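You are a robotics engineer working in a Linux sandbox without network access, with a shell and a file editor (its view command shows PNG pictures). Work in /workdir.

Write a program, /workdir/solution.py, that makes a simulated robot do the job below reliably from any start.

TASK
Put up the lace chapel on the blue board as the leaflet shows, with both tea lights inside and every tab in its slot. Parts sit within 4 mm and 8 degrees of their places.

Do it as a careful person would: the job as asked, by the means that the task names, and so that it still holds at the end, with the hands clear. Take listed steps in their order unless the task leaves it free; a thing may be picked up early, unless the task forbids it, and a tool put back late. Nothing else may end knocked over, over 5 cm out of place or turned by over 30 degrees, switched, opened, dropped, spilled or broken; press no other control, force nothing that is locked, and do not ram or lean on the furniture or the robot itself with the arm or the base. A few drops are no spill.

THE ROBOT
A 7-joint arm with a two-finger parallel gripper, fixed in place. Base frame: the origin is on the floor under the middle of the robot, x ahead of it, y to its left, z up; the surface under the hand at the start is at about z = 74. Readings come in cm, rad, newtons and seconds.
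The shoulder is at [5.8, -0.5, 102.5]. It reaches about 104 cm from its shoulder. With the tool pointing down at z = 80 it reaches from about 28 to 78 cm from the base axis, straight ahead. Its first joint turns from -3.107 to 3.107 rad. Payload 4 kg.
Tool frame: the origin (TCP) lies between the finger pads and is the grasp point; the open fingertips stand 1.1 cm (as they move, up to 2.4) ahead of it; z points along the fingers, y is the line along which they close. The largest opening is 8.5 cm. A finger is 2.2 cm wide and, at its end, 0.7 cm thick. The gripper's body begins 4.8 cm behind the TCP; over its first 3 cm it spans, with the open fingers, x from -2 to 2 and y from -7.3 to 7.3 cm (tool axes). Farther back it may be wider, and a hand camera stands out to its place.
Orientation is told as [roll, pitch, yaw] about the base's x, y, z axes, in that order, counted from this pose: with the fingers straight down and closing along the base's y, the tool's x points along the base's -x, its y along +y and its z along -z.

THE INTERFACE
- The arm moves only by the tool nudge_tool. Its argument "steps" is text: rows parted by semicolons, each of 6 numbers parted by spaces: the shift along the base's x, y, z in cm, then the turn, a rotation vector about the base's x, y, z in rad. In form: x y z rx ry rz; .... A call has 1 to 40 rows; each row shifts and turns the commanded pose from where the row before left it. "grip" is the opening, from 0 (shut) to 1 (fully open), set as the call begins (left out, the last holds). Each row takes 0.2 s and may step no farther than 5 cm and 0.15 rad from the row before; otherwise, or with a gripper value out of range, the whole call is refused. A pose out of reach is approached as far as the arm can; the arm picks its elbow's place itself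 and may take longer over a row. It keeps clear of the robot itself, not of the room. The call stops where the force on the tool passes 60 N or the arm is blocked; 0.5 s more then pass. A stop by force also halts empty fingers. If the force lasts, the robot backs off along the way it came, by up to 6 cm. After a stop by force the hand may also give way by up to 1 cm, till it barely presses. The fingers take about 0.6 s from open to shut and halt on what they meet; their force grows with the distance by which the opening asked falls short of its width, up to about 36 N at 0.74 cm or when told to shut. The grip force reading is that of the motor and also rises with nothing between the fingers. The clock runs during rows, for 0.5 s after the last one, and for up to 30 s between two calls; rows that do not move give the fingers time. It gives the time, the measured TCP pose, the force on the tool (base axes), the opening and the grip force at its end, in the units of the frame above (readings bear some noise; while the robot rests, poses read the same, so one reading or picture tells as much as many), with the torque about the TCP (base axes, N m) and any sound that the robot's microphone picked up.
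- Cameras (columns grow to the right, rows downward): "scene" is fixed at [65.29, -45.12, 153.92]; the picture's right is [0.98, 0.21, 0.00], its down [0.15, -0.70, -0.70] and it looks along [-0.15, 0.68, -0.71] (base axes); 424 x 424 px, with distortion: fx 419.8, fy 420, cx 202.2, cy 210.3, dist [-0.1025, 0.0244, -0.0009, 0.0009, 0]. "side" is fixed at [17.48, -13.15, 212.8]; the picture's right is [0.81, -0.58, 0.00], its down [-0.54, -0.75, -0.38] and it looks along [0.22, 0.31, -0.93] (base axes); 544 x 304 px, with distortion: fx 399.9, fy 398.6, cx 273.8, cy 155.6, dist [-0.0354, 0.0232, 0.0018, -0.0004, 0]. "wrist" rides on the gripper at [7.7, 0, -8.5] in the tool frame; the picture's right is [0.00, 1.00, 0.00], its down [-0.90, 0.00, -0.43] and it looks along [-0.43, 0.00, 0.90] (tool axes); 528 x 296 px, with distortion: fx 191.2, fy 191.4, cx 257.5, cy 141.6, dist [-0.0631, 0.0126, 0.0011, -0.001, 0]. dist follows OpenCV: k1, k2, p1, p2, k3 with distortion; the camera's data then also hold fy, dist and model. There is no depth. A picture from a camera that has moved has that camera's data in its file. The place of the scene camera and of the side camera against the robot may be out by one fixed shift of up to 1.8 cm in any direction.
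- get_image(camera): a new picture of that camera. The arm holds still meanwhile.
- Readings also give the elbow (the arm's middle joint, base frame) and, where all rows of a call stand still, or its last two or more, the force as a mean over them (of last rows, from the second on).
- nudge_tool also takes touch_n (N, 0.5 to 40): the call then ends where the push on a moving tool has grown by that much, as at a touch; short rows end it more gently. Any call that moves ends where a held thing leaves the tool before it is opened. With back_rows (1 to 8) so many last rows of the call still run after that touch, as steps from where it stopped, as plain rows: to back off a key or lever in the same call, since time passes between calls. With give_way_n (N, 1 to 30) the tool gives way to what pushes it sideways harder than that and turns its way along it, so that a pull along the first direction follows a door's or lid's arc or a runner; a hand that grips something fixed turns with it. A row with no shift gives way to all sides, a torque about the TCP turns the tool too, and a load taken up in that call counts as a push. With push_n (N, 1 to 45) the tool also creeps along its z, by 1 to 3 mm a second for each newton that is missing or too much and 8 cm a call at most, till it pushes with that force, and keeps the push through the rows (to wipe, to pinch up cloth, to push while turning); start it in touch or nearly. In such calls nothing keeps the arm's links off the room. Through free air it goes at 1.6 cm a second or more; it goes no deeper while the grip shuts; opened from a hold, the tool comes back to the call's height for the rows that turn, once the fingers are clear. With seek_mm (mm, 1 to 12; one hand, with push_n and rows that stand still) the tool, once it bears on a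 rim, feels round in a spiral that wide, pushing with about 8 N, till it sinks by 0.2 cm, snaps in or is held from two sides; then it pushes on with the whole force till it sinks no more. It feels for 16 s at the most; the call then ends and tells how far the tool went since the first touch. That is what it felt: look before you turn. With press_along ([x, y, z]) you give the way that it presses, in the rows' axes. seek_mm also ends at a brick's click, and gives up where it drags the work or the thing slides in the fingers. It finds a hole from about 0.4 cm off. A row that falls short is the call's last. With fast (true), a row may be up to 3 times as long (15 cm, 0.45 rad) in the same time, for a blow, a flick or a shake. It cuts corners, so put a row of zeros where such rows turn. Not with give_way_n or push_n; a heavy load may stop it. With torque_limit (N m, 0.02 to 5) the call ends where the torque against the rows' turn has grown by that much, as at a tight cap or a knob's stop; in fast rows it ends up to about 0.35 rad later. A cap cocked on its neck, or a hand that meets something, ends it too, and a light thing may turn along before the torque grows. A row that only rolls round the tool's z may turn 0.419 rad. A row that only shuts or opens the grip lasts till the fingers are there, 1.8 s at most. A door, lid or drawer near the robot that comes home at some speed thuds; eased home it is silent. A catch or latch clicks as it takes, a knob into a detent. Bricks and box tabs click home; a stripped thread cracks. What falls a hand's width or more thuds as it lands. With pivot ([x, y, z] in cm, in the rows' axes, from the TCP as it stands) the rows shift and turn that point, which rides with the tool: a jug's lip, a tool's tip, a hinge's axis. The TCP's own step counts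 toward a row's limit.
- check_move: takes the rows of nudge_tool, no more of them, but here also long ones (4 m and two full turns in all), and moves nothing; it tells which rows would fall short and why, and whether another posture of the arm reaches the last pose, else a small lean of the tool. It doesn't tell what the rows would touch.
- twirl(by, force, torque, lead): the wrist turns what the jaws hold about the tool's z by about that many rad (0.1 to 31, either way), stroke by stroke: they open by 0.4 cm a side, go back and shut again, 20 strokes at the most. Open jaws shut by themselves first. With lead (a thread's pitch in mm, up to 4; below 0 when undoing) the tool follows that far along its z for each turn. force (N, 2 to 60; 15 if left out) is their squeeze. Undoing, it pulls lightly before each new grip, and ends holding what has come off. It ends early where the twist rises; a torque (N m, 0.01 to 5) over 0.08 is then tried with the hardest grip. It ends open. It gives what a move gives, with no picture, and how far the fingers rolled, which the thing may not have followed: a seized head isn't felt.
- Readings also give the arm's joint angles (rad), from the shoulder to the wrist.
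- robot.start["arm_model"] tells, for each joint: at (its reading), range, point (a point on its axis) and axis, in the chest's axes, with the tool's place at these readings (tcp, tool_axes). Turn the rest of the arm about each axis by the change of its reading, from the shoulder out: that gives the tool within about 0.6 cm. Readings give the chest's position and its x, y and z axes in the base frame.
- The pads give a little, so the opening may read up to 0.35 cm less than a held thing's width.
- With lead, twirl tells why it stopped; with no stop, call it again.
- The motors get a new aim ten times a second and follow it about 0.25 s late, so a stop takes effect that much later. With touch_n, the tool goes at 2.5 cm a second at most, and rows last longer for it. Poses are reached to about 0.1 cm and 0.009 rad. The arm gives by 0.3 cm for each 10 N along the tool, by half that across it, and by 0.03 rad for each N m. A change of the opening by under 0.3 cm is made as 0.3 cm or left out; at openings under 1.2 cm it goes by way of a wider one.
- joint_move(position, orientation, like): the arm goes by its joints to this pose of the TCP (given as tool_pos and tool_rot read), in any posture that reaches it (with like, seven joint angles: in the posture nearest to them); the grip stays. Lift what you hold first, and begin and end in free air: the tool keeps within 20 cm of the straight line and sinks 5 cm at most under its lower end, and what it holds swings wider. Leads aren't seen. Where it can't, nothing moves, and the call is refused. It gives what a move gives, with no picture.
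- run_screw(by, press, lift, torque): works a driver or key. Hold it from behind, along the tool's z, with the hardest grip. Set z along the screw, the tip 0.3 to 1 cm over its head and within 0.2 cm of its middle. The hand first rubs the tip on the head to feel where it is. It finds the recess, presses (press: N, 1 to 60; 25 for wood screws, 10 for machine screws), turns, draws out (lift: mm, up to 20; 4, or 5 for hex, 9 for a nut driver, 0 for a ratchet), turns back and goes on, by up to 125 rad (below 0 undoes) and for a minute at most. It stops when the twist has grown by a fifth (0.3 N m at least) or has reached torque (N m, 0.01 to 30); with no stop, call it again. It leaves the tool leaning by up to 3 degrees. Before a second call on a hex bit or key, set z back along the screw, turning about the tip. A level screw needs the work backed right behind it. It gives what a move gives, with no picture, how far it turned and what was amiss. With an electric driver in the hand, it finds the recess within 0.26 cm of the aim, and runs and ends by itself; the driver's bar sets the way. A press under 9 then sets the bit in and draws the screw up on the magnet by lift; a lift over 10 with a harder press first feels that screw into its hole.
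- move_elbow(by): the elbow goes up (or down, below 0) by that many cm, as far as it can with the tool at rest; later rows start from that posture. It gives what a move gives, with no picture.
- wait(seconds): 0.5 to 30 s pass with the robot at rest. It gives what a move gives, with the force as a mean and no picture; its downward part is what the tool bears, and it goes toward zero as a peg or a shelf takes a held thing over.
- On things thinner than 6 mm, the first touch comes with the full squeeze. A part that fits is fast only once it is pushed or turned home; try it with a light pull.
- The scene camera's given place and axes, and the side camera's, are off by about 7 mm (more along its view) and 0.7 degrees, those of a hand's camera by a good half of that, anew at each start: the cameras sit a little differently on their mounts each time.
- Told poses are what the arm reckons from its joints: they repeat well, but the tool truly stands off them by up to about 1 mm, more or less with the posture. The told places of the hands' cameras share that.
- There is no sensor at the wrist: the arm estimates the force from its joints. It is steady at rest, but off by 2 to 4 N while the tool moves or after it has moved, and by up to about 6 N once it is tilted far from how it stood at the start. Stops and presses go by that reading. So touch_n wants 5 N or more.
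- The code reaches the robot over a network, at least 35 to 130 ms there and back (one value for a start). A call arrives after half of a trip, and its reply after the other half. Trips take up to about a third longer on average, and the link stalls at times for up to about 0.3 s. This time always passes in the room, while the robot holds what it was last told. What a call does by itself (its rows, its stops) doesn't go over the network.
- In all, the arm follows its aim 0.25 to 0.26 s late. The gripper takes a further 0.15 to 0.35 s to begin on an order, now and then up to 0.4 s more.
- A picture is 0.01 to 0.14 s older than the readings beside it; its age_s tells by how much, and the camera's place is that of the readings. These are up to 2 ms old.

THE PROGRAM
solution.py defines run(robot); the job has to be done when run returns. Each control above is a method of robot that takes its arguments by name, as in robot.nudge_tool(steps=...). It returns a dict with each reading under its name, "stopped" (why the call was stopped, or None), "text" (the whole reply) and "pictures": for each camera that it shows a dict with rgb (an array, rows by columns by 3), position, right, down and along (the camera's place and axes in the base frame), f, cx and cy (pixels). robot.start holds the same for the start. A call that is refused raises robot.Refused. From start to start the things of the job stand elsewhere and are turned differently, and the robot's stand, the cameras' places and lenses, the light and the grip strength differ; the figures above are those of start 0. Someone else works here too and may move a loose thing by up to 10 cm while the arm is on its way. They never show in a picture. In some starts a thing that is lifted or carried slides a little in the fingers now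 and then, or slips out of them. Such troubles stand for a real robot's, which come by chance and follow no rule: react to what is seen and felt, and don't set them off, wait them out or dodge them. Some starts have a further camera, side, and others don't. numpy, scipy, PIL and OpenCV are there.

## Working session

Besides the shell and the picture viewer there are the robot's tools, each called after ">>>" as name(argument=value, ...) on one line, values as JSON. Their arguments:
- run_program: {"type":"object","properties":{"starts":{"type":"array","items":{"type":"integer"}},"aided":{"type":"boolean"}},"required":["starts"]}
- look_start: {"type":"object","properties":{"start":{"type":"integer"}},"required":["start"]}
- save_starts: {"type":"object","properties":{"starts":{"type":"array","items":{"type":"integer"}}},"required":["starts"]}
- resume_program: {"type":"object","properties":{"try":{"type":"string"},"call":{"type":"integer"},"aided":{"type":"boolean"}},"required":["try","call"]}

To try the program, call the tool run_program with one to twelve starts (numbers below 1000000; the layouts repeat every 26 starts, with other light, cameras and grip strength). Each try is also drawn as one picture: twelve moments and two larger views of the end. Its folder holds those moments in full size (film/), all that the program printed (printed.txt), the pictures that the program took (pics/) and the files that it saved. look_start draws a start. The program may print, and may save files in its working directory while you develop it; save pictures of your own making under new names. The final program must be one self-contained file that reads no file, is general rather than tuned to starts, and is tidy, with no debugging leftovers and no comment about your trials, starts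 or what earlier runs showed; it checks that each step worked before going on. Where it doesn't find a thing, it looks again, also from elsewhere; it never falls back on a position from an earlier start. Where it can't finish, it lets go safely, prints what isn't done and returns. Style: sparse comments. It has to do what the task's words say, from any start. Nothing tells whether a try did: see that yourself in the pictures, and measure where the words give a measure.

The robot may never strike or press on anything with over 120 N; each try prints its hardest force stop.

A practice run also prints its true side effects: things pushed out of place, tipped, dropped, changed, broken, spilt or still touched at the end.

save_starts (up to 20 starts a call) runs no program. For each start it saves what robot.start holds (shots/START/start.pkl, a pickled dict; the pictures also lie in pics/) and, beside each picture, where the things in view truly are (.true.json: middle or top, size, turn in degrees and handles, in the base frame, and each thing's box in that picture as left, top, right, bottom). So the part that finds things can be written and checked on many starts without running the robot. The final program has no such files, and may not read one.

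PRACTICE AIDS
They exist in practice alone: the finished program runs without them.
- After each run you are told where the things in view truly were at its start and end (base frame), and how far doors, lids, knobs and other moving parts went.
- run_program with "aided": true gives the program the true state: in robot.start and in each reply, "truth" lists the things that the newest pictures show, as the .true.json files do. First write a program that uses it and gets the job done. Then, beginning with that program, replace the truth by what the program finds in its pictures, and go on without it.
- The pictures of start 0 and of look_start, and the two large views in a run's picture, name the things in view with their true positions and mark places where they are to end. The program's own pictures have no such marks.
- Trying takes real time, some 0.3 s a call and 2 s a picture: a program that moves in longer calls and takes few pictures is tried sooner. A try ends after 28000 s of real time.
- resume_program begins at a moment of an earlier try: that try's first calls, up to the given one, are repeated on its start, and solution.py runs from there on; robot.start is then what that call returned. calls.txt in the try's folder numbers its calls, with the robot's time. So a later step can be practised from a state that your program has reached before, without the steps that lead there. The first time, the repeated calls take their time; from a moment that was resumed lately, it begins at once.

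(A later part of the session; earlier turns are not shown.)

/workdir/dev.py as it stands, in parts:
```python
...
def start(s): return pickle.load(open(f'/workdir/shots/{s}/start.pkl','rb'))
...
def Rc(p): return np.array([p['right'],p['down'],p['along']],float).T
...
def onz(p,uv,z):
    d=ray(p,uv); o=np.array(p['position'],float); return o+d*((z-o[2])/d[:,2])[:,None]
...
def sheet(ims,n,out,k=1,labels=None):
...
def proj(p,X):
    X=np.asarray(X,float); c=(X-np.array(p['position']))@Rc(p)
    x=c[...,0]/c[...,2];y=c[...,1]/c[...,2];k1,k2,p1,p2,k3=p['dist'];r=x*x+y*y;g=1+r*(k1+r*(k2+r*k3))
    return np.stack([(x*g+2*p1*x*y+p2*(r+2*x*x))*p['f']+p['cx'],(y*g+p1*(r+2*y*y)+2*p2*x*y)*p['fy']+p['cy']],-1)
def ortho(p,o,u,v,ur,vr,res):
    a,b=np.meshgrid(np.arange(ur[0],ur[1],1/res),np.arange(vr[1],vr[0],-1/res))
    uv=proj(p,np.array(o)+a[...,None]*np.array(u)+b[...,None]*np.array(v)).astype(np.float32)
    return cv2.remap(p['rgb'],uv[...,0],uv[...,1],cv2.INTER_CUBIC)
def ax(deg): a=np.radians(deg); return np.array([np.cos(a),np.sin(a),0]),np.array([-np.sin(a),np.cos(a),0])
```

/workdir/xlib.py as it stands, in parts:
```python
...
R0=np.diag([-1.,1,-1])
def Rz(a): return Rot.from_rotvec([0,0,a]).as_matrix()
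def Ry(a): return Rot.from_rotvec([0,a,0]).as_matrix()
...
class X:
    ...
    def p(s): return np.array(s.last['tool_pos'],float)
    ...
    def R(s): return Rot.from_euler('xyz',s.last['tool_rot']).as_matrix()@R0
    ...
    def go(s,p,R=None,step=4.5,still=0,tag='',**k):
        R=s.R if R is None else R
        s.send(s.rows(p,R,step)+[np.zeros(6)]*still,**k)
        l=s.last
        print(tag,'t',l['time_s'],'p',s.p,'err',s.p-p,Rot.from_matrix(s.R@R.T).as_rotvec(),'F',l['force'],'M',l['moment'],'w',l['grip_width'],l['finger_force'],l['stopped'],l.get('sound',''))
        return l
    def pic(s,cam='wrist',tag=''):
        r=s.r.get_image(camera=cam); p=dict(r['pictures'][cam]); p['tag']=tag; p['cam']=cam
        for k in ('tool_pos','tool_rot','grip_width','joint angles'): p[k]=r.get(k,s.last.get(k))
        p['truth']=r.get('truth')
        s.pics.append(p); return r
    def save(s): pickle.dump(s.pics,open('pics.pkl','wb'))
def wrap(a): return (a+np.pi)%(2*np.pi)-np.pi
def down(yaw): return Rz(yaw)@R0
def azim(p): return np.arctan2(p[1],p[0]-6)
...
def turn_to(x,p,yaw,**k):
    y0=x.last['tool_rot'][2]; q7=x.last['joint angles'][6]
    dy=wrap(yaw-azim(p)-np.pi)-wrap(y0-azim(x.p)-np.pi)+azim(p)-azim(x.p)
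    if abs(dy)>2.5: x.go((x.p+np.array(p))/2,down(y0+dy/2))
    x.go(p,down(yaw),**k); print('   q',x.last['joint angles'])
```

View /workdir/v/a.png

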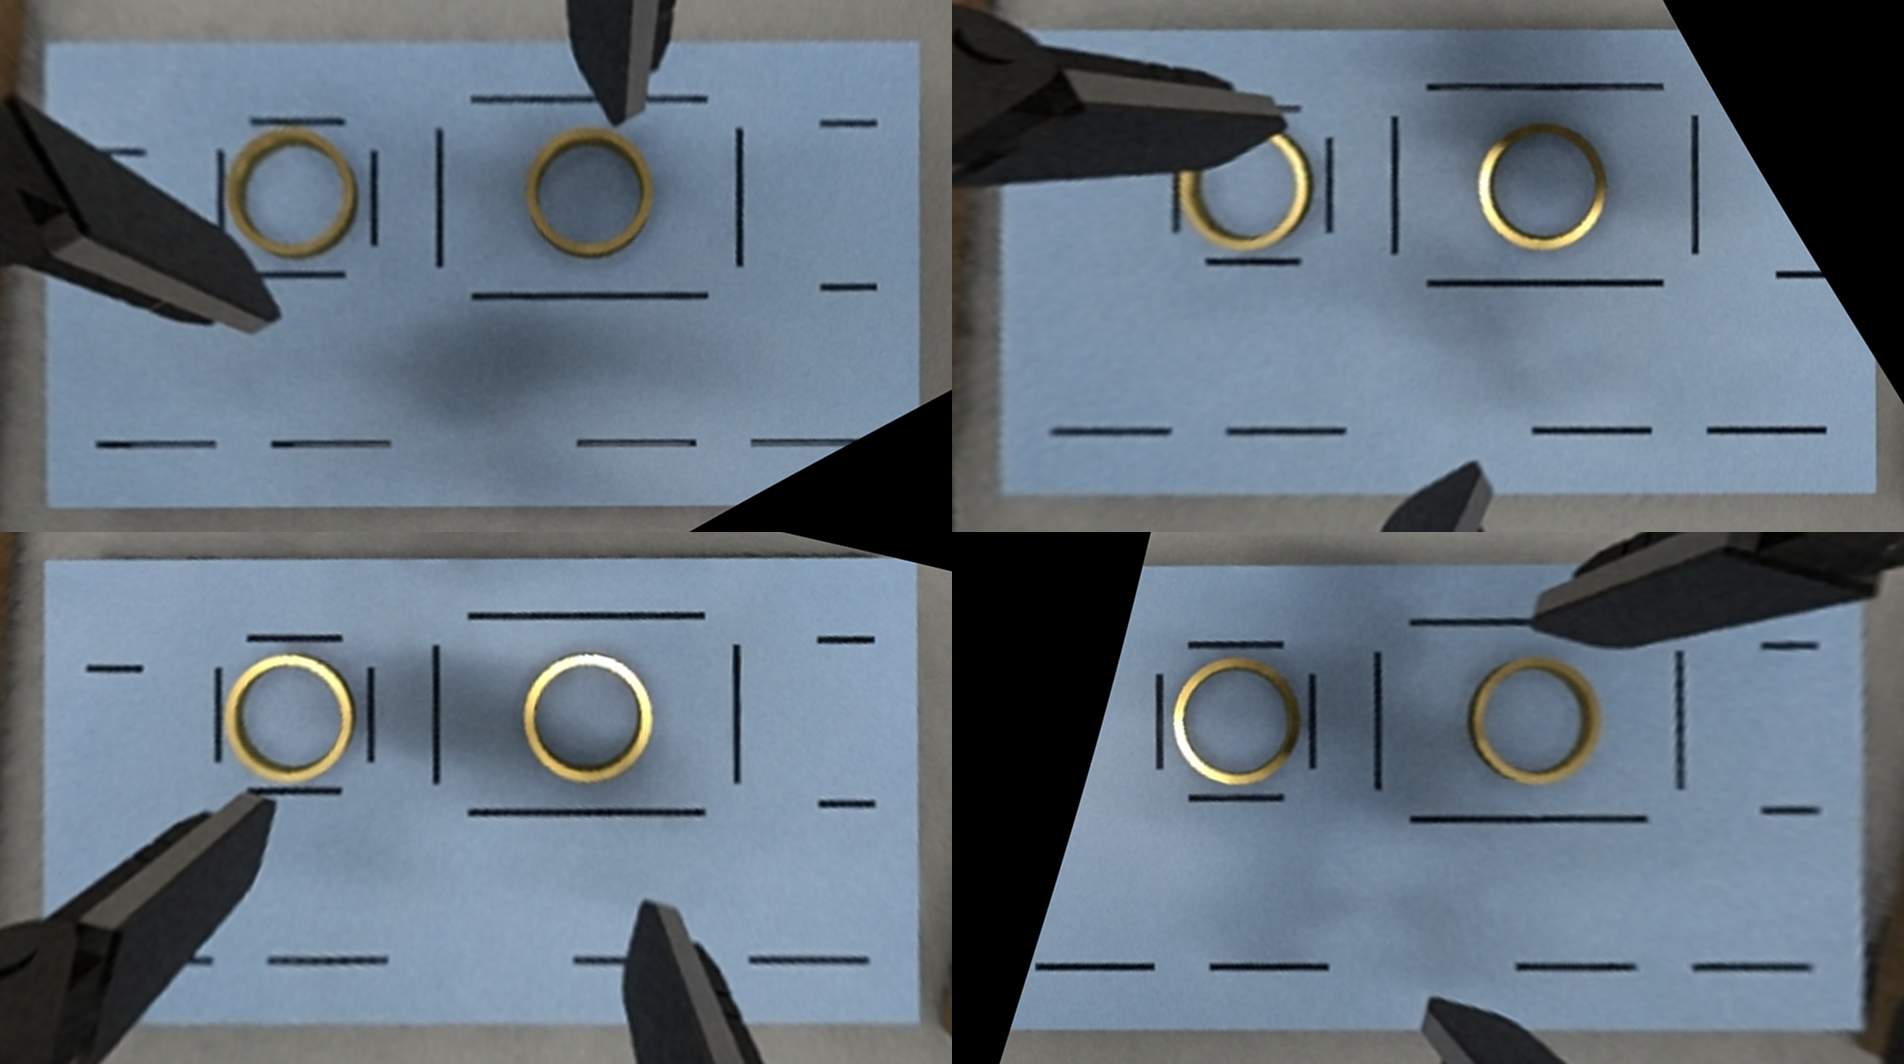

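```bash
cd /workdir; cat > ba.py <<'E'
from dev import *
from scipy.optimize import least_squares
from scipy.spatial.transform import Rotation as Rot
from scipy.ndimage import map_coordinates
SL=np.array([(3.9,6.4,0,8.6),(3.9,-.8,0,8.6),(-1.6,2.8,90,5.05),(9.4,2.8,90,5.05),(-6.8,5.6,0,3.45),(-6.8,0,0,3.45),(-9.6,2.8,90,3.45),(-4,2.8,90,3.45),
(-12,-6.2,0,4.35),(-5.6,-6.2,0,4.35),(5.6,-6.2,0,4.35),(12,-6.2,0,4.35),(-13.4,4.5,0,2.05),(13.4,5.5,0,2.05),(13.4,-.5,0,2.05)])
def corr(p,d,I=None):
    q=dict(p); R=Rot.from_matrix(Rc(p)).as_matrix(); q['position']=np.array(p['position'])+R@d[:3]; R=R@Rot.from_rotvec(d[3:6]).as_matrix()
    q['right'],q['down'],q['along']=R.T
    if I is not None:
        q['f']=p['f']+I[0];q['fy']=p['fy']+I[1];q['cx']=p['cx']+I[2];q['cy']=p['cy']+I[3];q['dist']=np.array(p['dist'])+np.r_[I[4:8],0]
    return q
def W(b,xy):
    u,v=ax(np.degrees(b[3])); xy=np.asarray(xy); return b[:3]+xy[...,:1]*u+xy[...,1:2]*v
def samp(im,uv): return map_coordinates(im,[uv[...,1],uv[...,0]],order=1,cval=np.nan)
def measure(q,b,half=.55):
    rgb=q['rgb'].astype(float); g=rgb[...,1:].mean(-1); blue=(rgb[...,2]-rgb[...,0])/(rgb.sum(-1)+30)
    out=[]
    for i,(x,y,a,L) in enumerate(SL):
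        u,v=[w[:2] for w in ax(a)]; t=np.linspace(-half,half,45)
        n=max(1,int((L-.9)/.8))
        for s in (np.arange(n)-(n-1)/2)*.8:
            G=np.array([x,y])+(s+np.linspace(-.4,.4,9))[:,None,None]*u+t[None,:,None]*v
            uv=proj(q,W(b,G)); pr=samp(g,uv).mean(0); bl=samp(blue,uv)
            if np.isnan(pr).any() or bl[:,[0,-1]].min()<.07: continue
            bg=np.linspace(pr[:3].mean(),pr[-3:].mean(),45); d=1-pr/bg
            if d.max()<.3: continue
            w=np.clip(d-.3*d.max(),0,None); c=(w*t).sum()/w.sum()
            out.append((i,0,*proj(q,W(b,np.array([x,y])+s*u+c*v)),d.sum()*(t[1]-t[0]),d.max()))
        for e in (-1,1):
            G=np.array([x,y])+e*(L/2+t)[None,:,None]*u+np.linspace(-.1,.1,5)[:,None,None]*v
            uv=proj(q,W(b,G)); pr=samp(g,uv).mean(0); bl=samp(blue,uv)
            if np.isnan(pr).any() or bl[:,-1].min()<.07: continue
            lo,hi=pr[:8].mean(),pr[-8:].mean()
            if lo>.6*hi or pr[:10].std()>.1*(hi-lo): continue
            c=half-np.clip((pr-lo)/(hi-lo),0,1).mean()*2*half
            out.append((i,e,*proj(q,W(b,np.array([x,y])+e*(L/2+c)*u)),0,0))
    return np.array(out)
def resid(q,b,m,S):
    X=onz(q,m[:,2:4],b[2])-b[:3]; u,v=ax(np.degrees(b[3])); s=S[m[:,0].astype(int)]
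    dx=X@u-s[:,0]; dy=X@v-s[:,1]; al=np.where(s[:,2]==0,dx,dy); ac=np.where(s[:,2]==0,dy,-dx)
    return np.where(m[:,1]==0,ac,al-m[:,1]*s[:,3]/2)
if __name__=='__main__':
  P=[p for p in pickle.load(open('runs/005_start7/pics.pkl','rb')) if p['tag']=='board']
  x=np.r_[45.7,26.4,75.6,np.radians(-40),np.zeros(6),np.zeros(8)]
  for it in range(4):
    M=[measure(corr(p,x[4:10],x[10:18]),x[:4],.7 if it<1 else .5) for p in P]
    f=lambda x:np.concatenate([resid(corr(p,x[4:10],x[10:18]),x[:4],m,SL) for p,m in zip(P,M)]+[x[10:18]*(1000 if it<3 else 0)])
    r=least_squares(f,x,loss='soft_l1',f_scale=.03,x_scale='jac'); x=r.x; print(x[:4],np.degrees(x[3]),x[4:7],x[7:10]*1000,x[10:],r.fun.std(),len(r.fun))
  # free views
  n=len(P)
  for wI in (1000,0):
    def g(y):
        S=SL.copy(); S[:,[0,1,3]]+=y[18:63].reshape(15,3); D=y[63:].reshape(n,6)
        return np.concatenate([resid(corr(p,y[4:10]+d,y[10:18]),y[:4],m,S) for p,m,d in zip(P,M,D)]+[y[10:18]*wI,(y[18:63].reshape(15,3)*[.3,.3,.01]).ravel(),(D*.012/[.03,.03,.03,.001,.001,.001]).ravel()])
    y0=np.r_[x,np.zeros(45+6*n)]
    r=least_squares(g,y0,loss='soft_l1',f_scale=.02,x_scale='jac'); y=r.x
    print(y[:4],y[4:7],y[7:10]*1000,y[10:14],y[14:18]*1000,r.fun.std(),np.median(abs(r.fun))*1.48); print((SL[:,[0,1,3]]+y[18:63].reshape(15,3)).T); print(y[63:].reshape(n,6)*[1,1,1,1000,1000,1000])
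  print([np.round(np.percentile(m[m[:,1]==0][:,4],[10,50,90]),2) for m in M])
E
time python3 ba.py
```

```text
[45.753 26.314 75.087 -0.683] -39.151318554721584 [-0.053 -0.101  0.524] [  1.623   3.929 -12.38 ] [-0.  0. -0. -0. -0. -0.  0.  0.] 0.021912443936807302 875
[45.754 26.311 75.151 -0.683] -39.10607644618327 [-0.06  -0.072  0.468] [  1.619   4.218 -12.961] [-0.  0. -0. -0. -0. -0.  0.  0.] 0.0210351895612372 972
[45.755 26.311 75.142 -0.683] -39.10592677124211 [-0.06  -0.076  0.476] [  1.618   4.225 -12.963] [-0.  0. -0. -0. -0. -0.  0.  0.] 0.021038402819793516 971
[45.753 26.31  74.821 -0.699] -40.05099987605329 [ 0.038 -0.23   0.733] [ 1.84  -5.627  2.445] [ 0.359  0.396 -1.    -0.204 -0.002  0.001  0.001 -0.   ] 0.019759199447112248 971
[45.753 26.326 75.722 -0.69 ] [-0.008  0.177 -0.047] [ 1.929  1.569 -6.074] [ 0. -0. -0. -0.] [-0.    -0.     0.004  0.001] 0.010295430979712914 0.00737888963037213
[[  3.896   3.901  -1.602   9.397  -6.796  -6.798  -9.6    -4.007 -11.991  -5.599   5.596  11.996 -13.39   13.397  13.399]
 [  6.4    -0.796   2.793   2.796   5.6     0.      2.798   2.796  -6.196  -6.197  -6.197  -6.2     4.499   5.499  -0.495]
 [  8.666   8.663   5.059   5.068   3.469   3.46    3.457   3.466   4.36    4.366   4.358   4.364   2.06    2.068   2.064]]
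[[ 0.031 -0.    -0.025 -1.048 -0.896  0.248]
 [-0.003 -0.006 -0.035  0.188 -0.267  0.863]
 [-0.003 -0.006 -0.013 -0.858 -0.499  0.159]
 [-0.014 -0.007 -0.028 -0.093 -0.528  0.359]
 [-0.004  0.007  0.007 -0.153 -0.025 -1.006]
 [-0.004  0.016  0.002 -0.445  0.222 -0.431]
 [-0.029 -0.005  0.017 -0.524  0.799  0.324]
 [ 0.002 -0.017 -0.01   0.098 -0.319 -0.077]
 [-0.007  0.002  0.002  0.51  -0.012 -0.114]
 [-0.007  0.013  0.006  1.351 -0.701  0.036]
 [ 0.009  0.001  0.012  0.29   0.847 -0.224]
 [ 0.006  0.012  0.021  0.583 -0.117 -0.401]
 [-0.    -0.021  0.014 -0.287  1.278  0.022]
 [ 0.027  0.01   0.023  0.468  0.454  0.185]]
[45.753 26.326 75.794 -0.694] [ 0.016  0.221 -0.12 ] [ 2.269 -1.001 -2.463] [ 0.274  0.095 -0.27   0.033] [-2.064  1.219  0.033 -0.166] 0.010106987595978664 0.007130265525698239
[[  3.896   3.9    -1.601   9.395  -6.794  -6.796  -9.6    -4.006 -11.988  -5.597   5.593  11.993 -13.39   13.397  13.398]
 [  6.397  -0.796   2.791   2.794   5.6    -0.      2.797   2.795  -6.193  -6.194  -6.194  -6.2     4.5     5.498  -0.496]
 [  8.664   8.66    5.055   5.066   3.468   3.46    3.457   3.464   4.361   4.365   4.358   4.364   2.06    2.067   2.065]]
[[ 0.023  0.001 -0.029 -1.103 -0.586  0.077]
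 [-0.008 -0.008 -0.033  0.204 -0.09   0.737]
 [-0.006 -0.009 -0.011 -1.078 -0.423 -0.03 ]
 [-0.013 -0.011 -0.022 -0.18  -0.666  0.41 ]
 [-0.004  0.008  0.009 -0.207 -0.063 -0.843]
 [-0.004  0.014  0.007 -0.445  0.129 -0.324]
 [-0.025  0.005  0.011 -0.187  0.663  0.336]
 [ 0.004 -0.016 -0.01   0.374 -0.423 -0.102]
 [-0.009  0.007 -0.004  0.621  0.158 -0.207]
 [-0.009  0.012  0.008  1.448 -0.485 -0.043]
 [ 0.009  0.002  0.011  0.176  0.881 -0.286]
 [ 0.008  0.01   0.023  0.553 -0.212 -0.372]
 [ 0.008 -0.024  0.01  -0.506  0.989  0.261]
 [ 0.03   0.006  0.025  0.378  0.292  0.368]]
[array([0.13, 0.16, 0.18]), array([0.13, 0.17, 0.19]), array([0.14, 0.16, 0.18]), array([0.15, 0.17, 0.2 ]), array([0.14, 0.18, 0.18]), array([0.17, 0.19, 0.2 ]), array([0.17, 0.18, 0.19]), array([0.18, 0.2 , 0.2 ]), array([0.16, 0.17, 0.18]), array([0.17, 0.18, 0.2 ]), array([0.16, 0.18, 0.19]), array([0.18, 0.19, 0.21]), array([0.13, 0.16, 0.17]), array([0.15, 0.17, 0.18])]
real	0m26.655s
user	0m34.865s
sys	0m0.248s
```

```bash
cd /workdir; python3 -c "
from dev import *
d=start(7);a=d['pictures']['scene'];w=d['pictures']['wrist']
print(onz(a,np.array([[589,707],[665,686]])/2,76))
print(onz(w,np.array([[1020-640,978-960]])*528/640,83.),onz(w,np.array([[1092-640,1208-960],[1138-640,1180-960]])*528/640,79.5))
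"
cat > body.py <<'E'
def run(robot):
    x=X(robot)
    x.go(x.p+[0,0,3])
    def look(c,yaw,h,tag,back=0.2):
        R=down(np.radians(yaw)); p=np.r_[c[:2],h]+R[:,0]*((h+8.4-c[2])*back-7.6)
        turn_to(x,p,np.radians(yaw),grip=1); x.pic('wrist',tag)
    for yaw in (100,160,220,280,340,400):
        look([12.9,47.5,78],yaw,91,'spire',.45)
    for yaw in (400,340,280,220,160,100):
        look([33,65,77],yaw,91,'roof',.45)
    for yaw in (135,180,225,270,315,405):
        look([33.5,47.8,80],yaw,92,'rackA',.45)
        look([22.8,37,77],yaw,90,'rackA',.45)
    x.go(x.p+[0,0,8])
    for yaw in (360,307,260,217,170,127,80,37):
        look([69,11,80],yaw,91,'rackB',.3)
        look([61,5,80],yaw,88,'rackB',.45)
    for yaw in (40,130,220,310):
        look([70,-6,75],yaw,87,'tea',.45)
    x.save()
E
```

```text
[[71.892 -3.643 76.   ]
 [80.199  0.229 76.   ]]
[[ 8.941 47.836 83.   ]] [[40.102 64.631 79.5  ]
 [34.524 70.598 79.5  ]]
```

```bash
cd /workdir; cat >> xlib.py <<'E'
def reach(p,R): return np.linalg.norm(np.array(p)-R[:,2]*30.95-[6,0,102.48])
def via(x,p,R,**k):
    yaw=np.arctan2(-R[1,0],-R[0,0]); y0=x.last['tool_rot'][2]
    dy=wrap(yaw-azim(p)-np.pi)-wrap(y0-azim(x.p)-np.pi)+azim(p)-azim(x.p)
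    if abs(dy)>2.5:
        m=(x.p+np.array(p))/2; m[2]=max(m[2],94)
        while reach(m,R0)>71: m[:2]*=.98
        x.go(m,down(y0+dy/2))
    x.go(p,R,**k); print('   q',x.last['joint angles'])
E
cat > body.py <<'E'
def run(robot):
    x=X(robot)
    x.go(x.p+[0,0,3])
    def look(c,yaw,h,tag,back=0.2):
        c=np.array(c,float); a=azim(c)
        for lean in np.arange(0,.6,.04):
            R=down(np.radians(yaw)); p=np.r_[c[:2],h]+R[:,0]*((h+8.4-c[2])*back-7.6)
            L=Rz(a)@Ry(-lean)@Rz(-a); R=L@R; p=c+L@(p-c)
            if reach(p,R)<71.5: break
        via(x,p,R,grip=1); x.pic('wrist',tag)
    for yaw in (400,340,280,220,160,110):
        look([8.9,47.8,78],yaw,88,'spire',.45)
    x.go(x.p+[0,0,8])
    for yaw in (100,160,220,280,340,400):
        look([37,67,77],yaw,92,'roof',.45)
    for yaw in (405,315,270,225,180,135):
        look([33.5,47.8,80],yaw,92,'rackA',.45)
        look([22.8,37,77],yaw,91,'rackA',.45)
    x.go(x.p+[0,0,8])
    for yaw in (37,80,127,170,217,260,307,350):
        look([69,11,80],yaw,91,'rackB',.3)
        look([61,5,80],yaw,89,'rackB',.45)
    for yaw in (310,220,130,40):
        look([72,-3.6,75],yaw,88,'tea',.45)
    x.save()
E
cat xlib.py body.py > solution.py
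```

```text
(no output)
```

>>> run_program(starts=[7], aided=true)

```text
start 7: the program ran to its end; ended at 91 s after 91 calls; force stops 0; side effects: none; picture: runs/007_start7/film.png
truly, at the start (base frame, cm): blue slotted board middle [45.7, 26.4, 75.1], turned -40.0 degrees; lace fence middle [18.8, 32.9, 76.8], turned -45.0 degrees; lace fence middle [21.4, 35.6, 76.8], turned -45.0 degrees; lace fence middle [24.1, 38.3, 76.8], turned -45.0 degrees; lace fence middle [26.8, 41.0, 76.8], turned -45.0 degrees; tall lace wall middle [29.5, 43.8, 81.1], turned -45.0 degrees; tall lace wall middle [32.2, 46.5, 81.1], turned -45.0 degrees; tall lace wall middle [34.9, 49.2, 81.1], turned -45.0 degrees; tall lace wall middle [37.5, 51.9, 81.1], turned -45.0 degrees; lace fir middle [58.0, 2.8, 79.2], turned -53.0 degrees; lace fir middle [61.1, 5.1, 79.2], turned -53.0 degrees; lace fir middle [64.1, 7.4, 79.2], turned -53.0 degrees; long lace wall middle [67.2, 9.6, 77.9], turned -53.0 degrees; long lace wall middle [70.2, 11.9, 77.9], turned -53.0 degrees; lace gable middle [73.3, 14.2, 79.9], turned -53.0 degrees; lace gable middle [76.3, 16.4, 79.9], turned -53.0 degrees
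truly, at the end (base frame, cm): blue slotted board middle [45.7, 26.4, 75.1], turned -40.0 degrees; lace fence middle [18.8, 32.9, 76.8], turned -45.0 degrees; lace fence middle [21.4, 35.6, 76.8], turned -45.0 degrees; lace fence middle [24.1, 38.3, 76.8], turned -45.0 degrees; lace fence middle [26.8, 41.0, 76.8], turned -45.0 degrees; tall lace wall middle [29.5, 43.8, 81.1], turned -45.0 degrees; tall lace wall middle [32.2, 46.5, 81.1], turned -45.0 degrees; tall lace wall middle [34.9, 49.2, 81.1], turned -45.0 degrees; tall lace wall middle [37.5, 51.9, 81.1], turned -45.0 degrees; lace fir middle [58.0, 2.8, 79.2], turned -53.0 degrees; lace fir middle [61.1, 5.1, 79.2], turned -53.0 degrees; lace fir middle [64.1, 7.4, 79.2], turned -53.0 degrees; long lace wall middle [67.2, 9.6, 77.9], turned -53.0 degrees; long lace wall middle [70.2, 11.9, 77.9], turned -53.0 degrees; lace gable middle [73.3, 14.2, 79.9], turned -53.0 degrees; lace gable middle [76.3, 16.4, 79.9], turned -53.0 degrees
-0.06 ] [ 0.     0.002 -0.005] F [-3.9, -0.3, -1.1] M [-0.02, -0.58, -0.03] w 8.51 0.1 None 
   q [0.319, 0.733, 0.424, 1.346, -0.311, 1.129, -0.037]
 t 70.3 p [67.63  9.9  91.05] err [ 0.052 -0.029  0.05 ] [-0.002 -0.002  0.004] F [-2.9, -0.7, -0.1] M [-0.06, -0.49, -0.01] w 8.51 0.0 None 
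   q [0.26, 0.864, 0.243, 0.97, -0.187, 1.325, 0.595]
 t 71.3 p [61.19  5.1  89.04] err [ 0.006 -0.038  0.04 ] [ 0.008 -0.004  0.002] F [-1.4, -0.1, -0.6] M [-0.08, -0.14, -0.11] w 8.51 0.1 None 
   q [0.213, 0.71, 0.229, 1.349, -0.175, 1.098, 0.689]
 t 73.1 p [68.68  9.26 90.93] err [-0.011  0.013 -0.07 ] [ 0.     0.002 -0.006] F [-2.9, 0.1, -0.5] M [-0.16, -0.5, -0.06] w 8.51 0.0 None 
   q [0.164, 0.892, 0.047, 0.904, -0.037, 1.347, 1.265]
 t 74.3 p [60.97  5.25 89.  ] err [-0.07   0.023  0.   ] [-0.001 -0.005  0.005] F [-2.9, -0.1, -0.3] M [-0.05, -0.38, -0.18] w 8.51 0.0 None 
   q [0.129, 0.702, 0.065, 1.353, -0.045, 1.082, 1.342]
 t 76.3 p [70.12  9.5  90.92] err [ 0.049 -0.078 -0.08 ] [-0.003  0.    -0.002] F [-2.9, -1.3, -0.8] M [0.05, -0.57, -0.06] w 8.51 0.1 None 
   q [0.103, 0.942, -0.127, 0.806, 0.106, 1.398, 2.019]
 t 77.5 p [60.85  5.22 89.04] err [-0.012  0.036  0.04 ] [-0.001 -0.005 -0.003] F [-2.5, -1.1, -2.6] M [0.03, -0.22, -0.08] w 8.51 0.0 None 
   q [0.009, 0.71, -0.154, 1.349, 0.115, 1.087, 2.035]
 t 79.3 p [70.81 10.71 91.06] err [0.057 0.019 0.06 ] [0.001 0.005 0.004] F [-2.7, -1.6, -2.3] M [0.09, -0.39, -0.09] w 8.51 0.1 None 
   q [0.07, 0.99, -0.291, 0.73, 0.243, 1.452, 2.705]
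 t 80.6 p [60.77  5.03 89.01] err [-0.003 -0.01   0.01 ] [ 0.001 -0.004 -0.   ] F [-2.2, -0.2, -0.8] M [-0.03, -0.36, -0.11] w 8.51 0.2 None 
   q [-0.091, 0.73, -0.328, 1.349, 0.243, 1.1, 2.698]
 t 82.3 p [70.67 -2.03 87.91] err [-0.025  0.015 -0.09 ] [-0.001  0.004  0.002] F [-3.1, -0.2, 0.5] M [0.01, -0.49, -0.01] w 8.51 0.1 None 
   q [-0.089, 0.965, -0.154, 0.864, 0.131, 1.325, 2.241]
 t 85.3 p [73.59 -2.21 88.15] err [0.035 0.085 0.15 ] [-0.002 -0.001 -0.004] F [-3.9, -1.4, 0.1] M [0.12, -0.53, -0.07] w 8.51 0.0 None 
   q [0.012, 1.047, 0.161, 0.665, -0.138, 1.435, 0.782]
 t 88.3 p [73.33 -5.31 87.96] err [ 0.025 -0.155 -0.04 ] [ 0.004 -0.005  0.003] F [-2.5, -0.8, -1.5] M [-0.06, -0.33, -0.03] w 8.51 0.0 None 
   q [0.045, 1.056, 0.438, 0.691, -0.386, 1.445, -0.639]
 t 91.3 p [70.39 -4.84 87.91] err [-0.055  0.065 -0.09 ] [ 0.003 -0.001 -0.   ] F [-3.1, -0.4, -1.1] M [-0.03, -0.53, -0.1] w 8.51 0.0 None 
   q [0.173, 1.004, 0.696, 0.902, -0.585, 1.395, -2.08]
```

```bash
cd /workdir; python3 -c "
from dev import *
P=pickle.load(open('runs/007_start7/pics.pkl','rb'))
sheet([p['rgb'][40:220,170:350] for p in P if p['tag'] in ('spire','roof','tea')],6,'v/a.png',1.85)
Q=[p['rgb'][:230,100:420] for p in P if p['tag'] in ('rackA','rackB')]
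sheet([Q[i] for i in (0,2,4,6,3,5,12,14,16,18,20,21)],4,'v/b.png',1.55)
"
```

```text
(no output)
```

View /workdir/v/a.png

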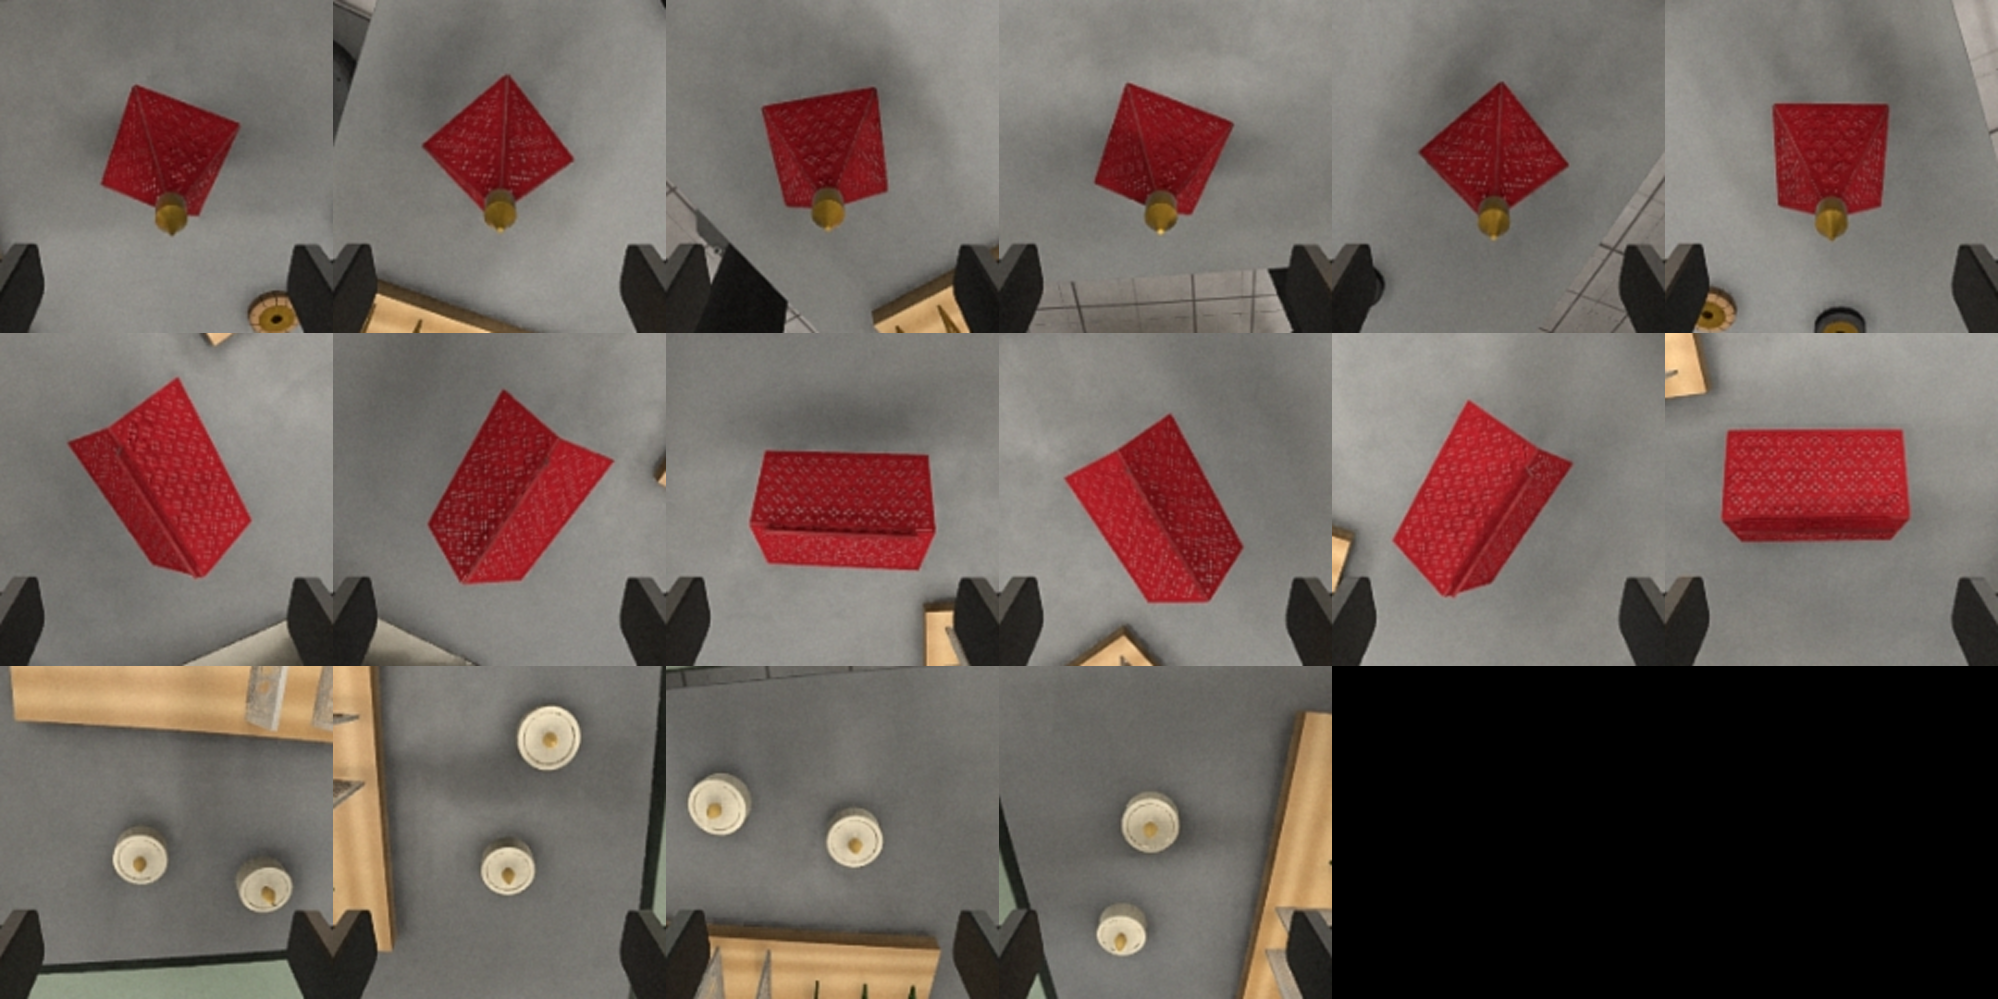

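View /workdir/v/b.png

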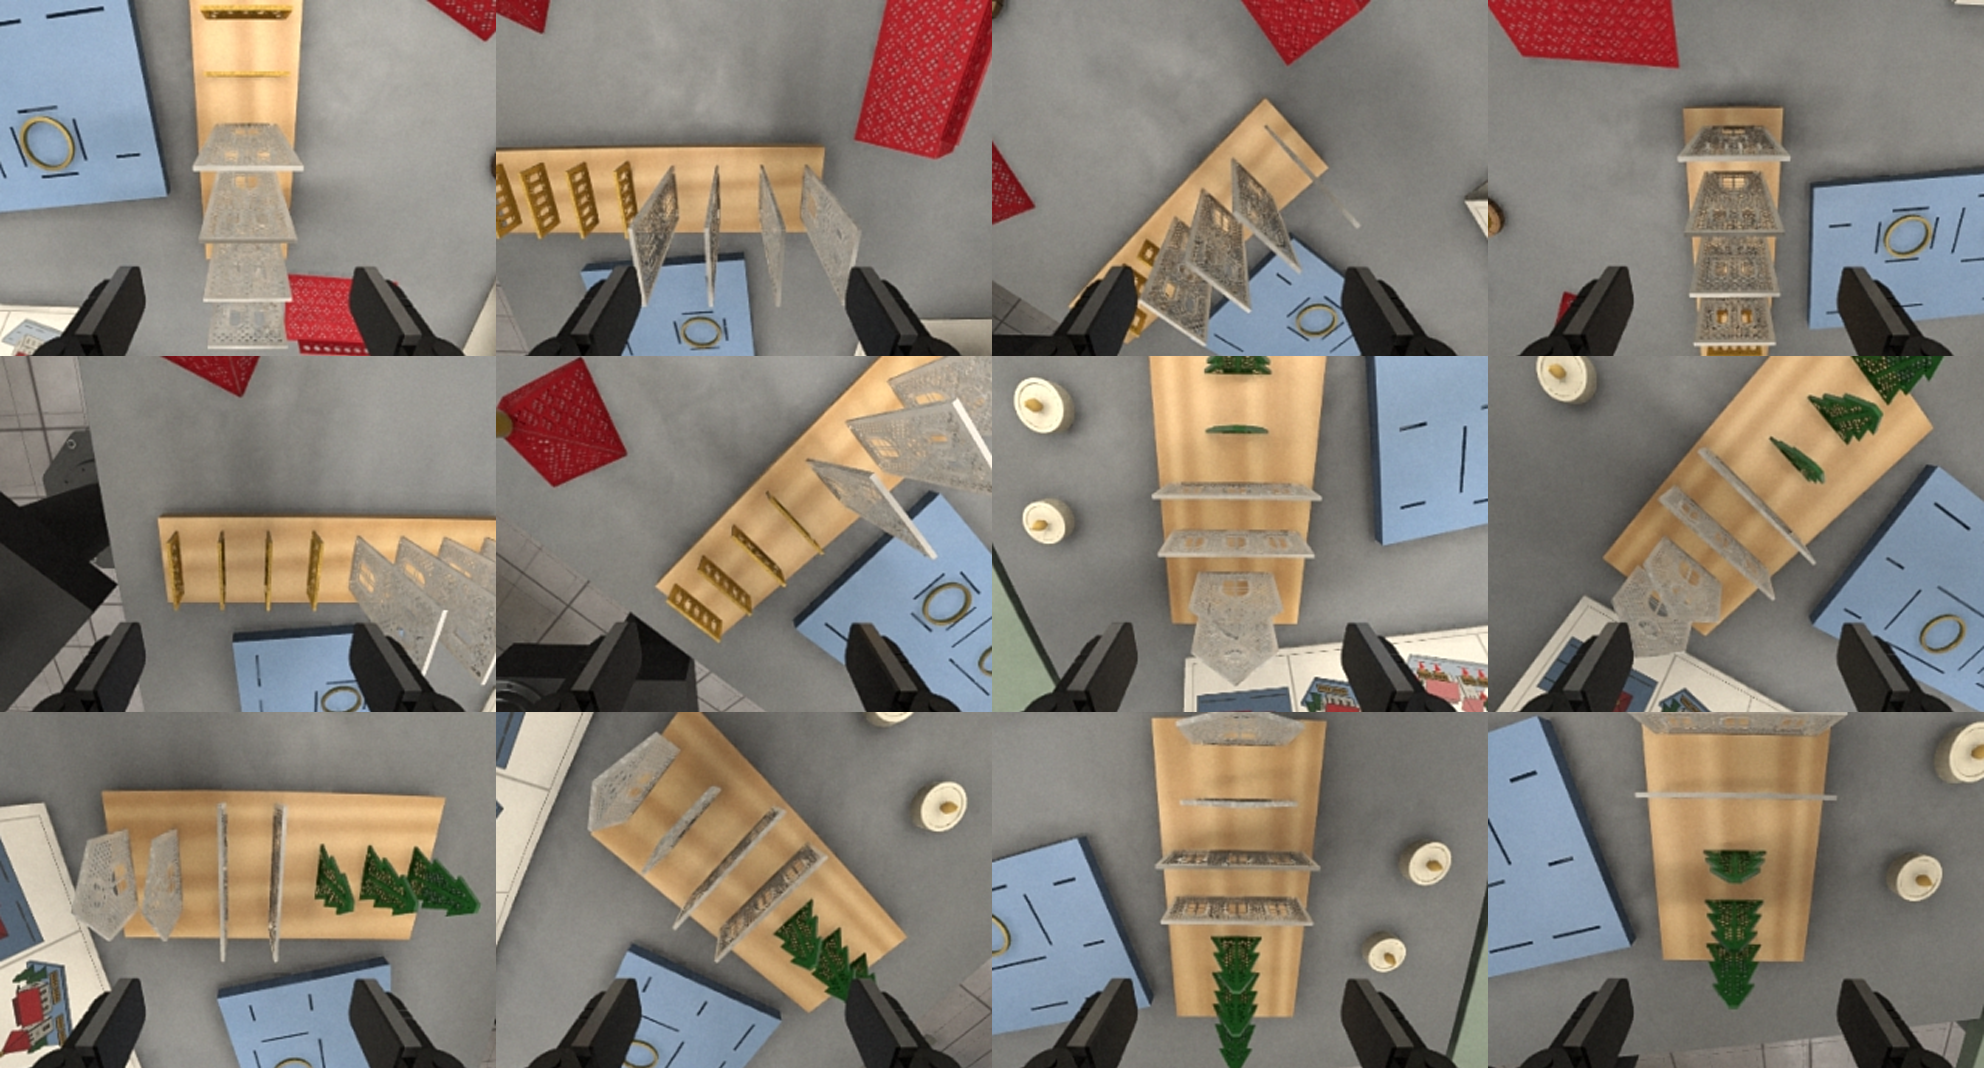

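```bash
cd /workdir; cat >> dev.py <<'E'
def grid(im,ur,vr,res,step=1):
    im=im.copy()
    for a in np.arange(np.ceil(ur[0]),ur[1],step):
        for b in np.arange(np.ceil(vr[0]),vr[1],step):
            cv2.circle(im,(int(round((a-ur[0])*res)),int(round((vr[1]-b)*res))),2 if (a%5==0 and b%5==0) else 1,(0,255,255) if (a or b) else (255,0,255),-1)
    return im
def og(p,o,u,v,ur,vr,res): return grid(ortho(p,o,u,v,ur,vr,res),ur,vr,res)
E
python3 -c "
from ba import *
P=[corr(p,np.array([0,0.21,-0.12,.002,-.001,-.002])) for p in pickle.load(open('runs/007_start7/pics.pkl','rb'))]
Q=[p for p in P if p['tag'] in ('rackA','rackB')]
S=[p for p in P if p['tag'] in ('spire','roof','tea')]
ims=[og(Q[i],[28.1,42.3,75.8],*ax(45),(-17,17),(-7,7),28) for i in (3,2)]+[og(Q[i],[67.2,9.6,75.8],*ax(37),(-17,17),(-7,7),28) for i in (16,12)]
ims+=[np.hstack([og(S[i],[8.9,47.8,74],*ax(0),(-8.5,8.5),(-7,7),28) for i in (0,3)]),np.hstack([og(S[i],[37,67,74],*ax(0),(-8.5,8.5),(-7,7),28) for i in (6,9)])]
ims+=[np.hstack([og(S[i],[72,-3.6,75.8],*ax(0),(-4.25,4.25),(-3.5,3.5),56) for i in ii]) for ii in((12,13),(14,15))]
sheet(ims,2,'v/a.png')
"
```

```text
(no output)
```

View /workdir/v/a.png

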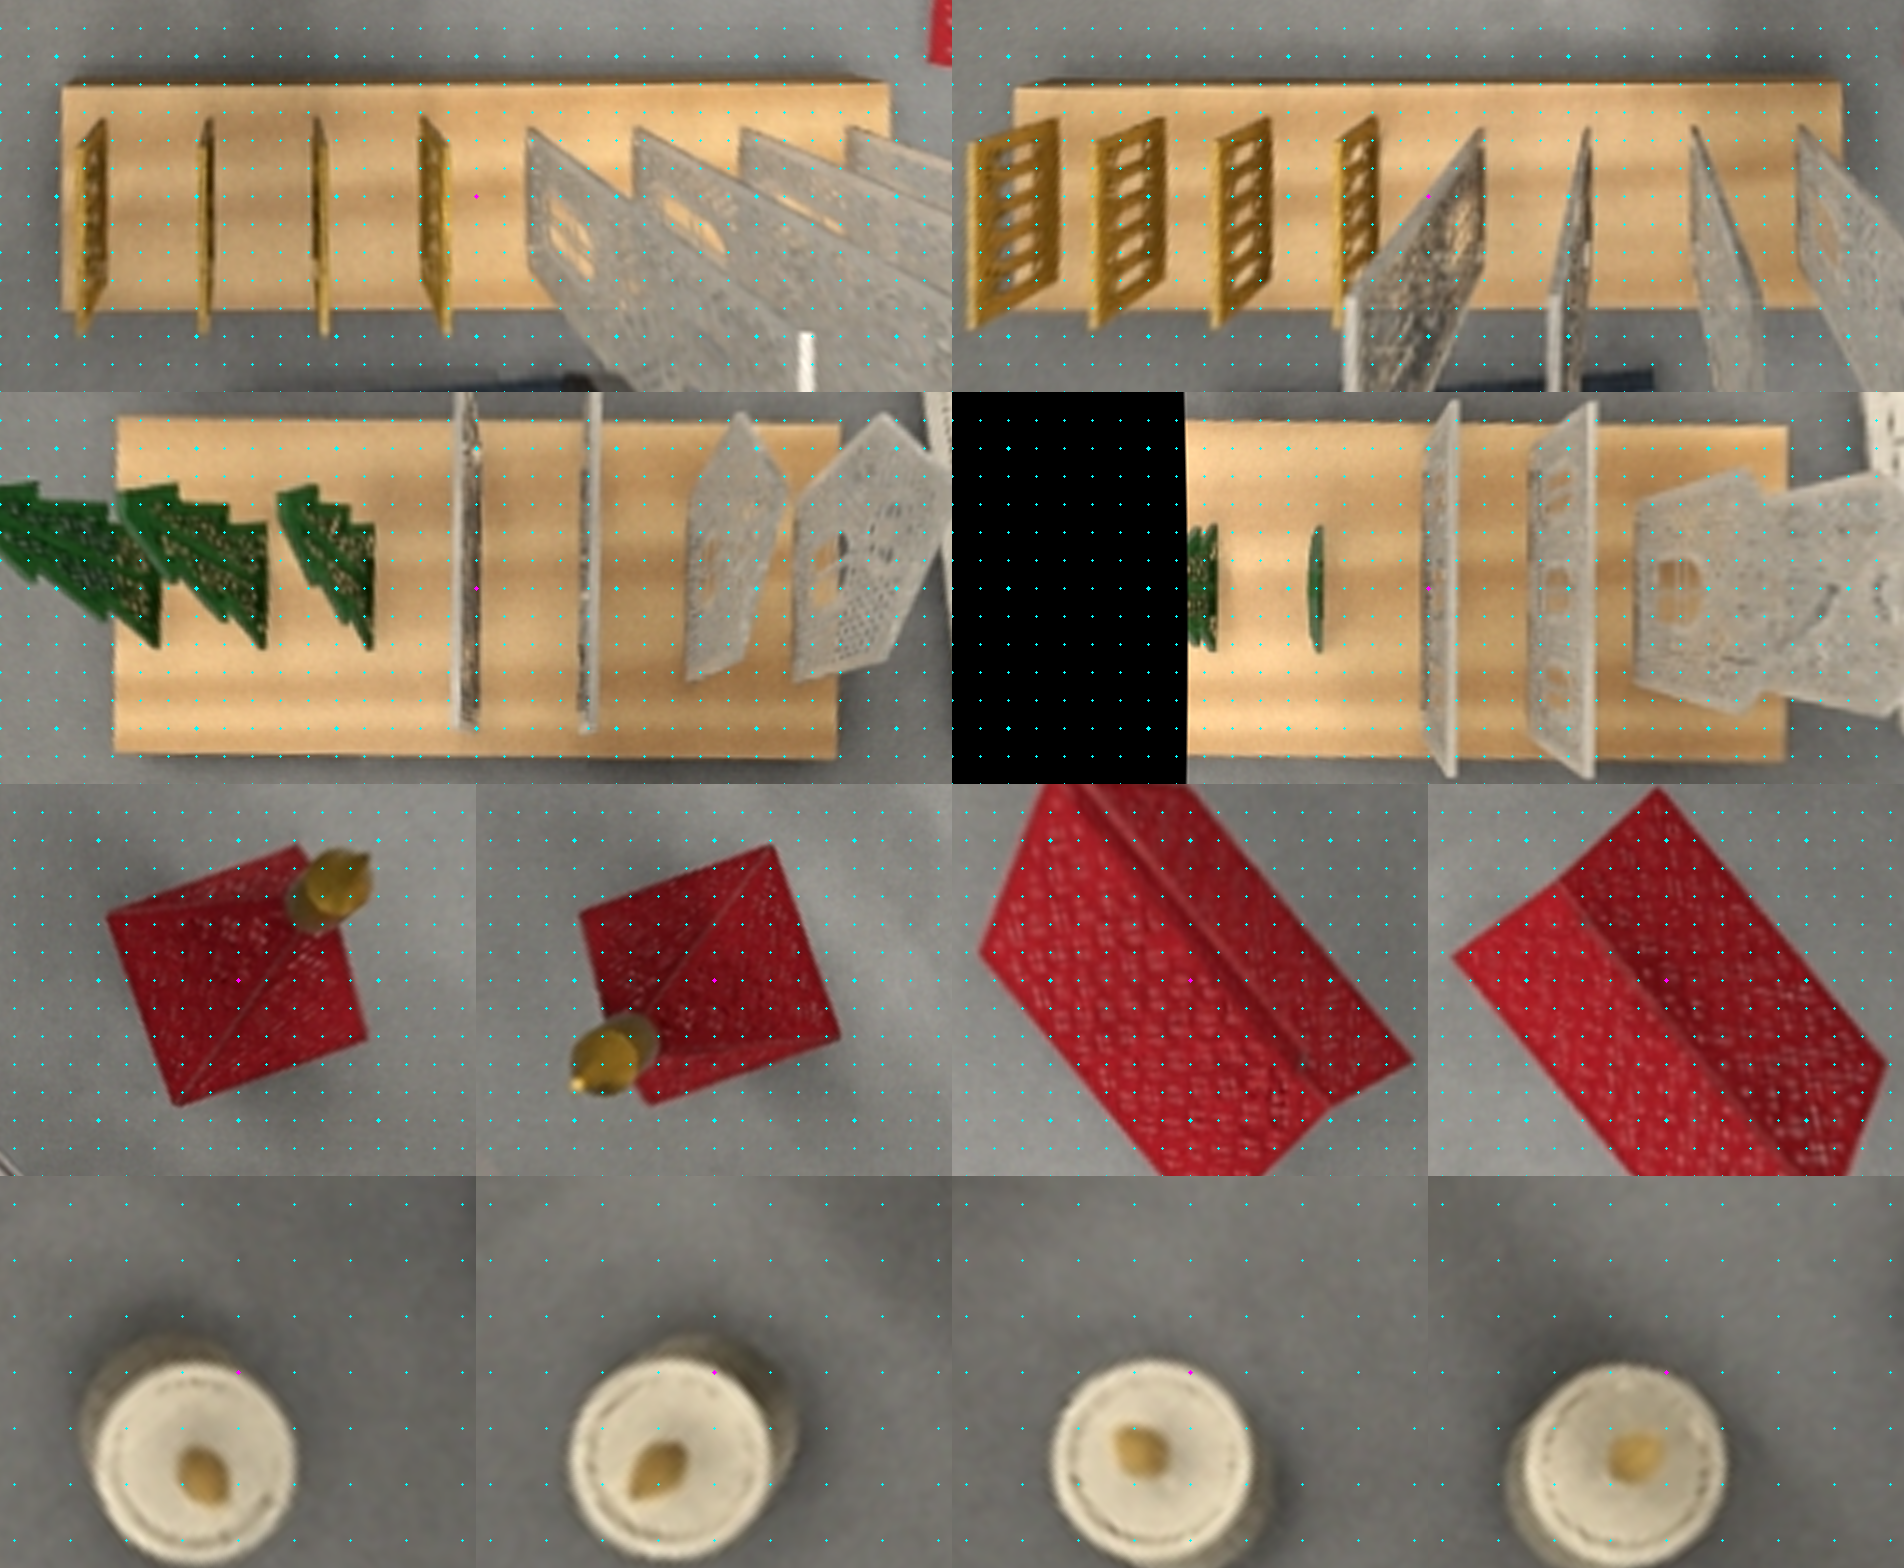

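```bash
cd /workdir; python3 -c "
from ba import *
P=[corr(p,np.array([0,0.21,-0.12,.002,-.001,-.002])) for p in pickle.load(open('runs/007_start7/pics.pkl','rb'))]
Q=[p for p in P if p['tag'] in ('rackA','rackB')]
S=[p for p in P if p['tag'] in ('spire','roof','tea')]
Z=[0,0,1]
ims=[og(p,[37.12,65.93,74],ax(-50.2)[0],Z,(-8,8),(-1,11),28) for p in (Q[0],Q[2],Q[3],S[11])]
for p in (Q[1],Q[3],Q[0],Q[2]):
    d=np.array([8.85,47.97,74])-p['position']; ims.append(og(p,[8.85,47.97,74],ax(np.degrees(np.arctan2(d[1],d[0])))[1],Z,(-8,8),(-1,11),28))
sheet(ims,4,'v/a.png')
"
```

```text
(no output)
```

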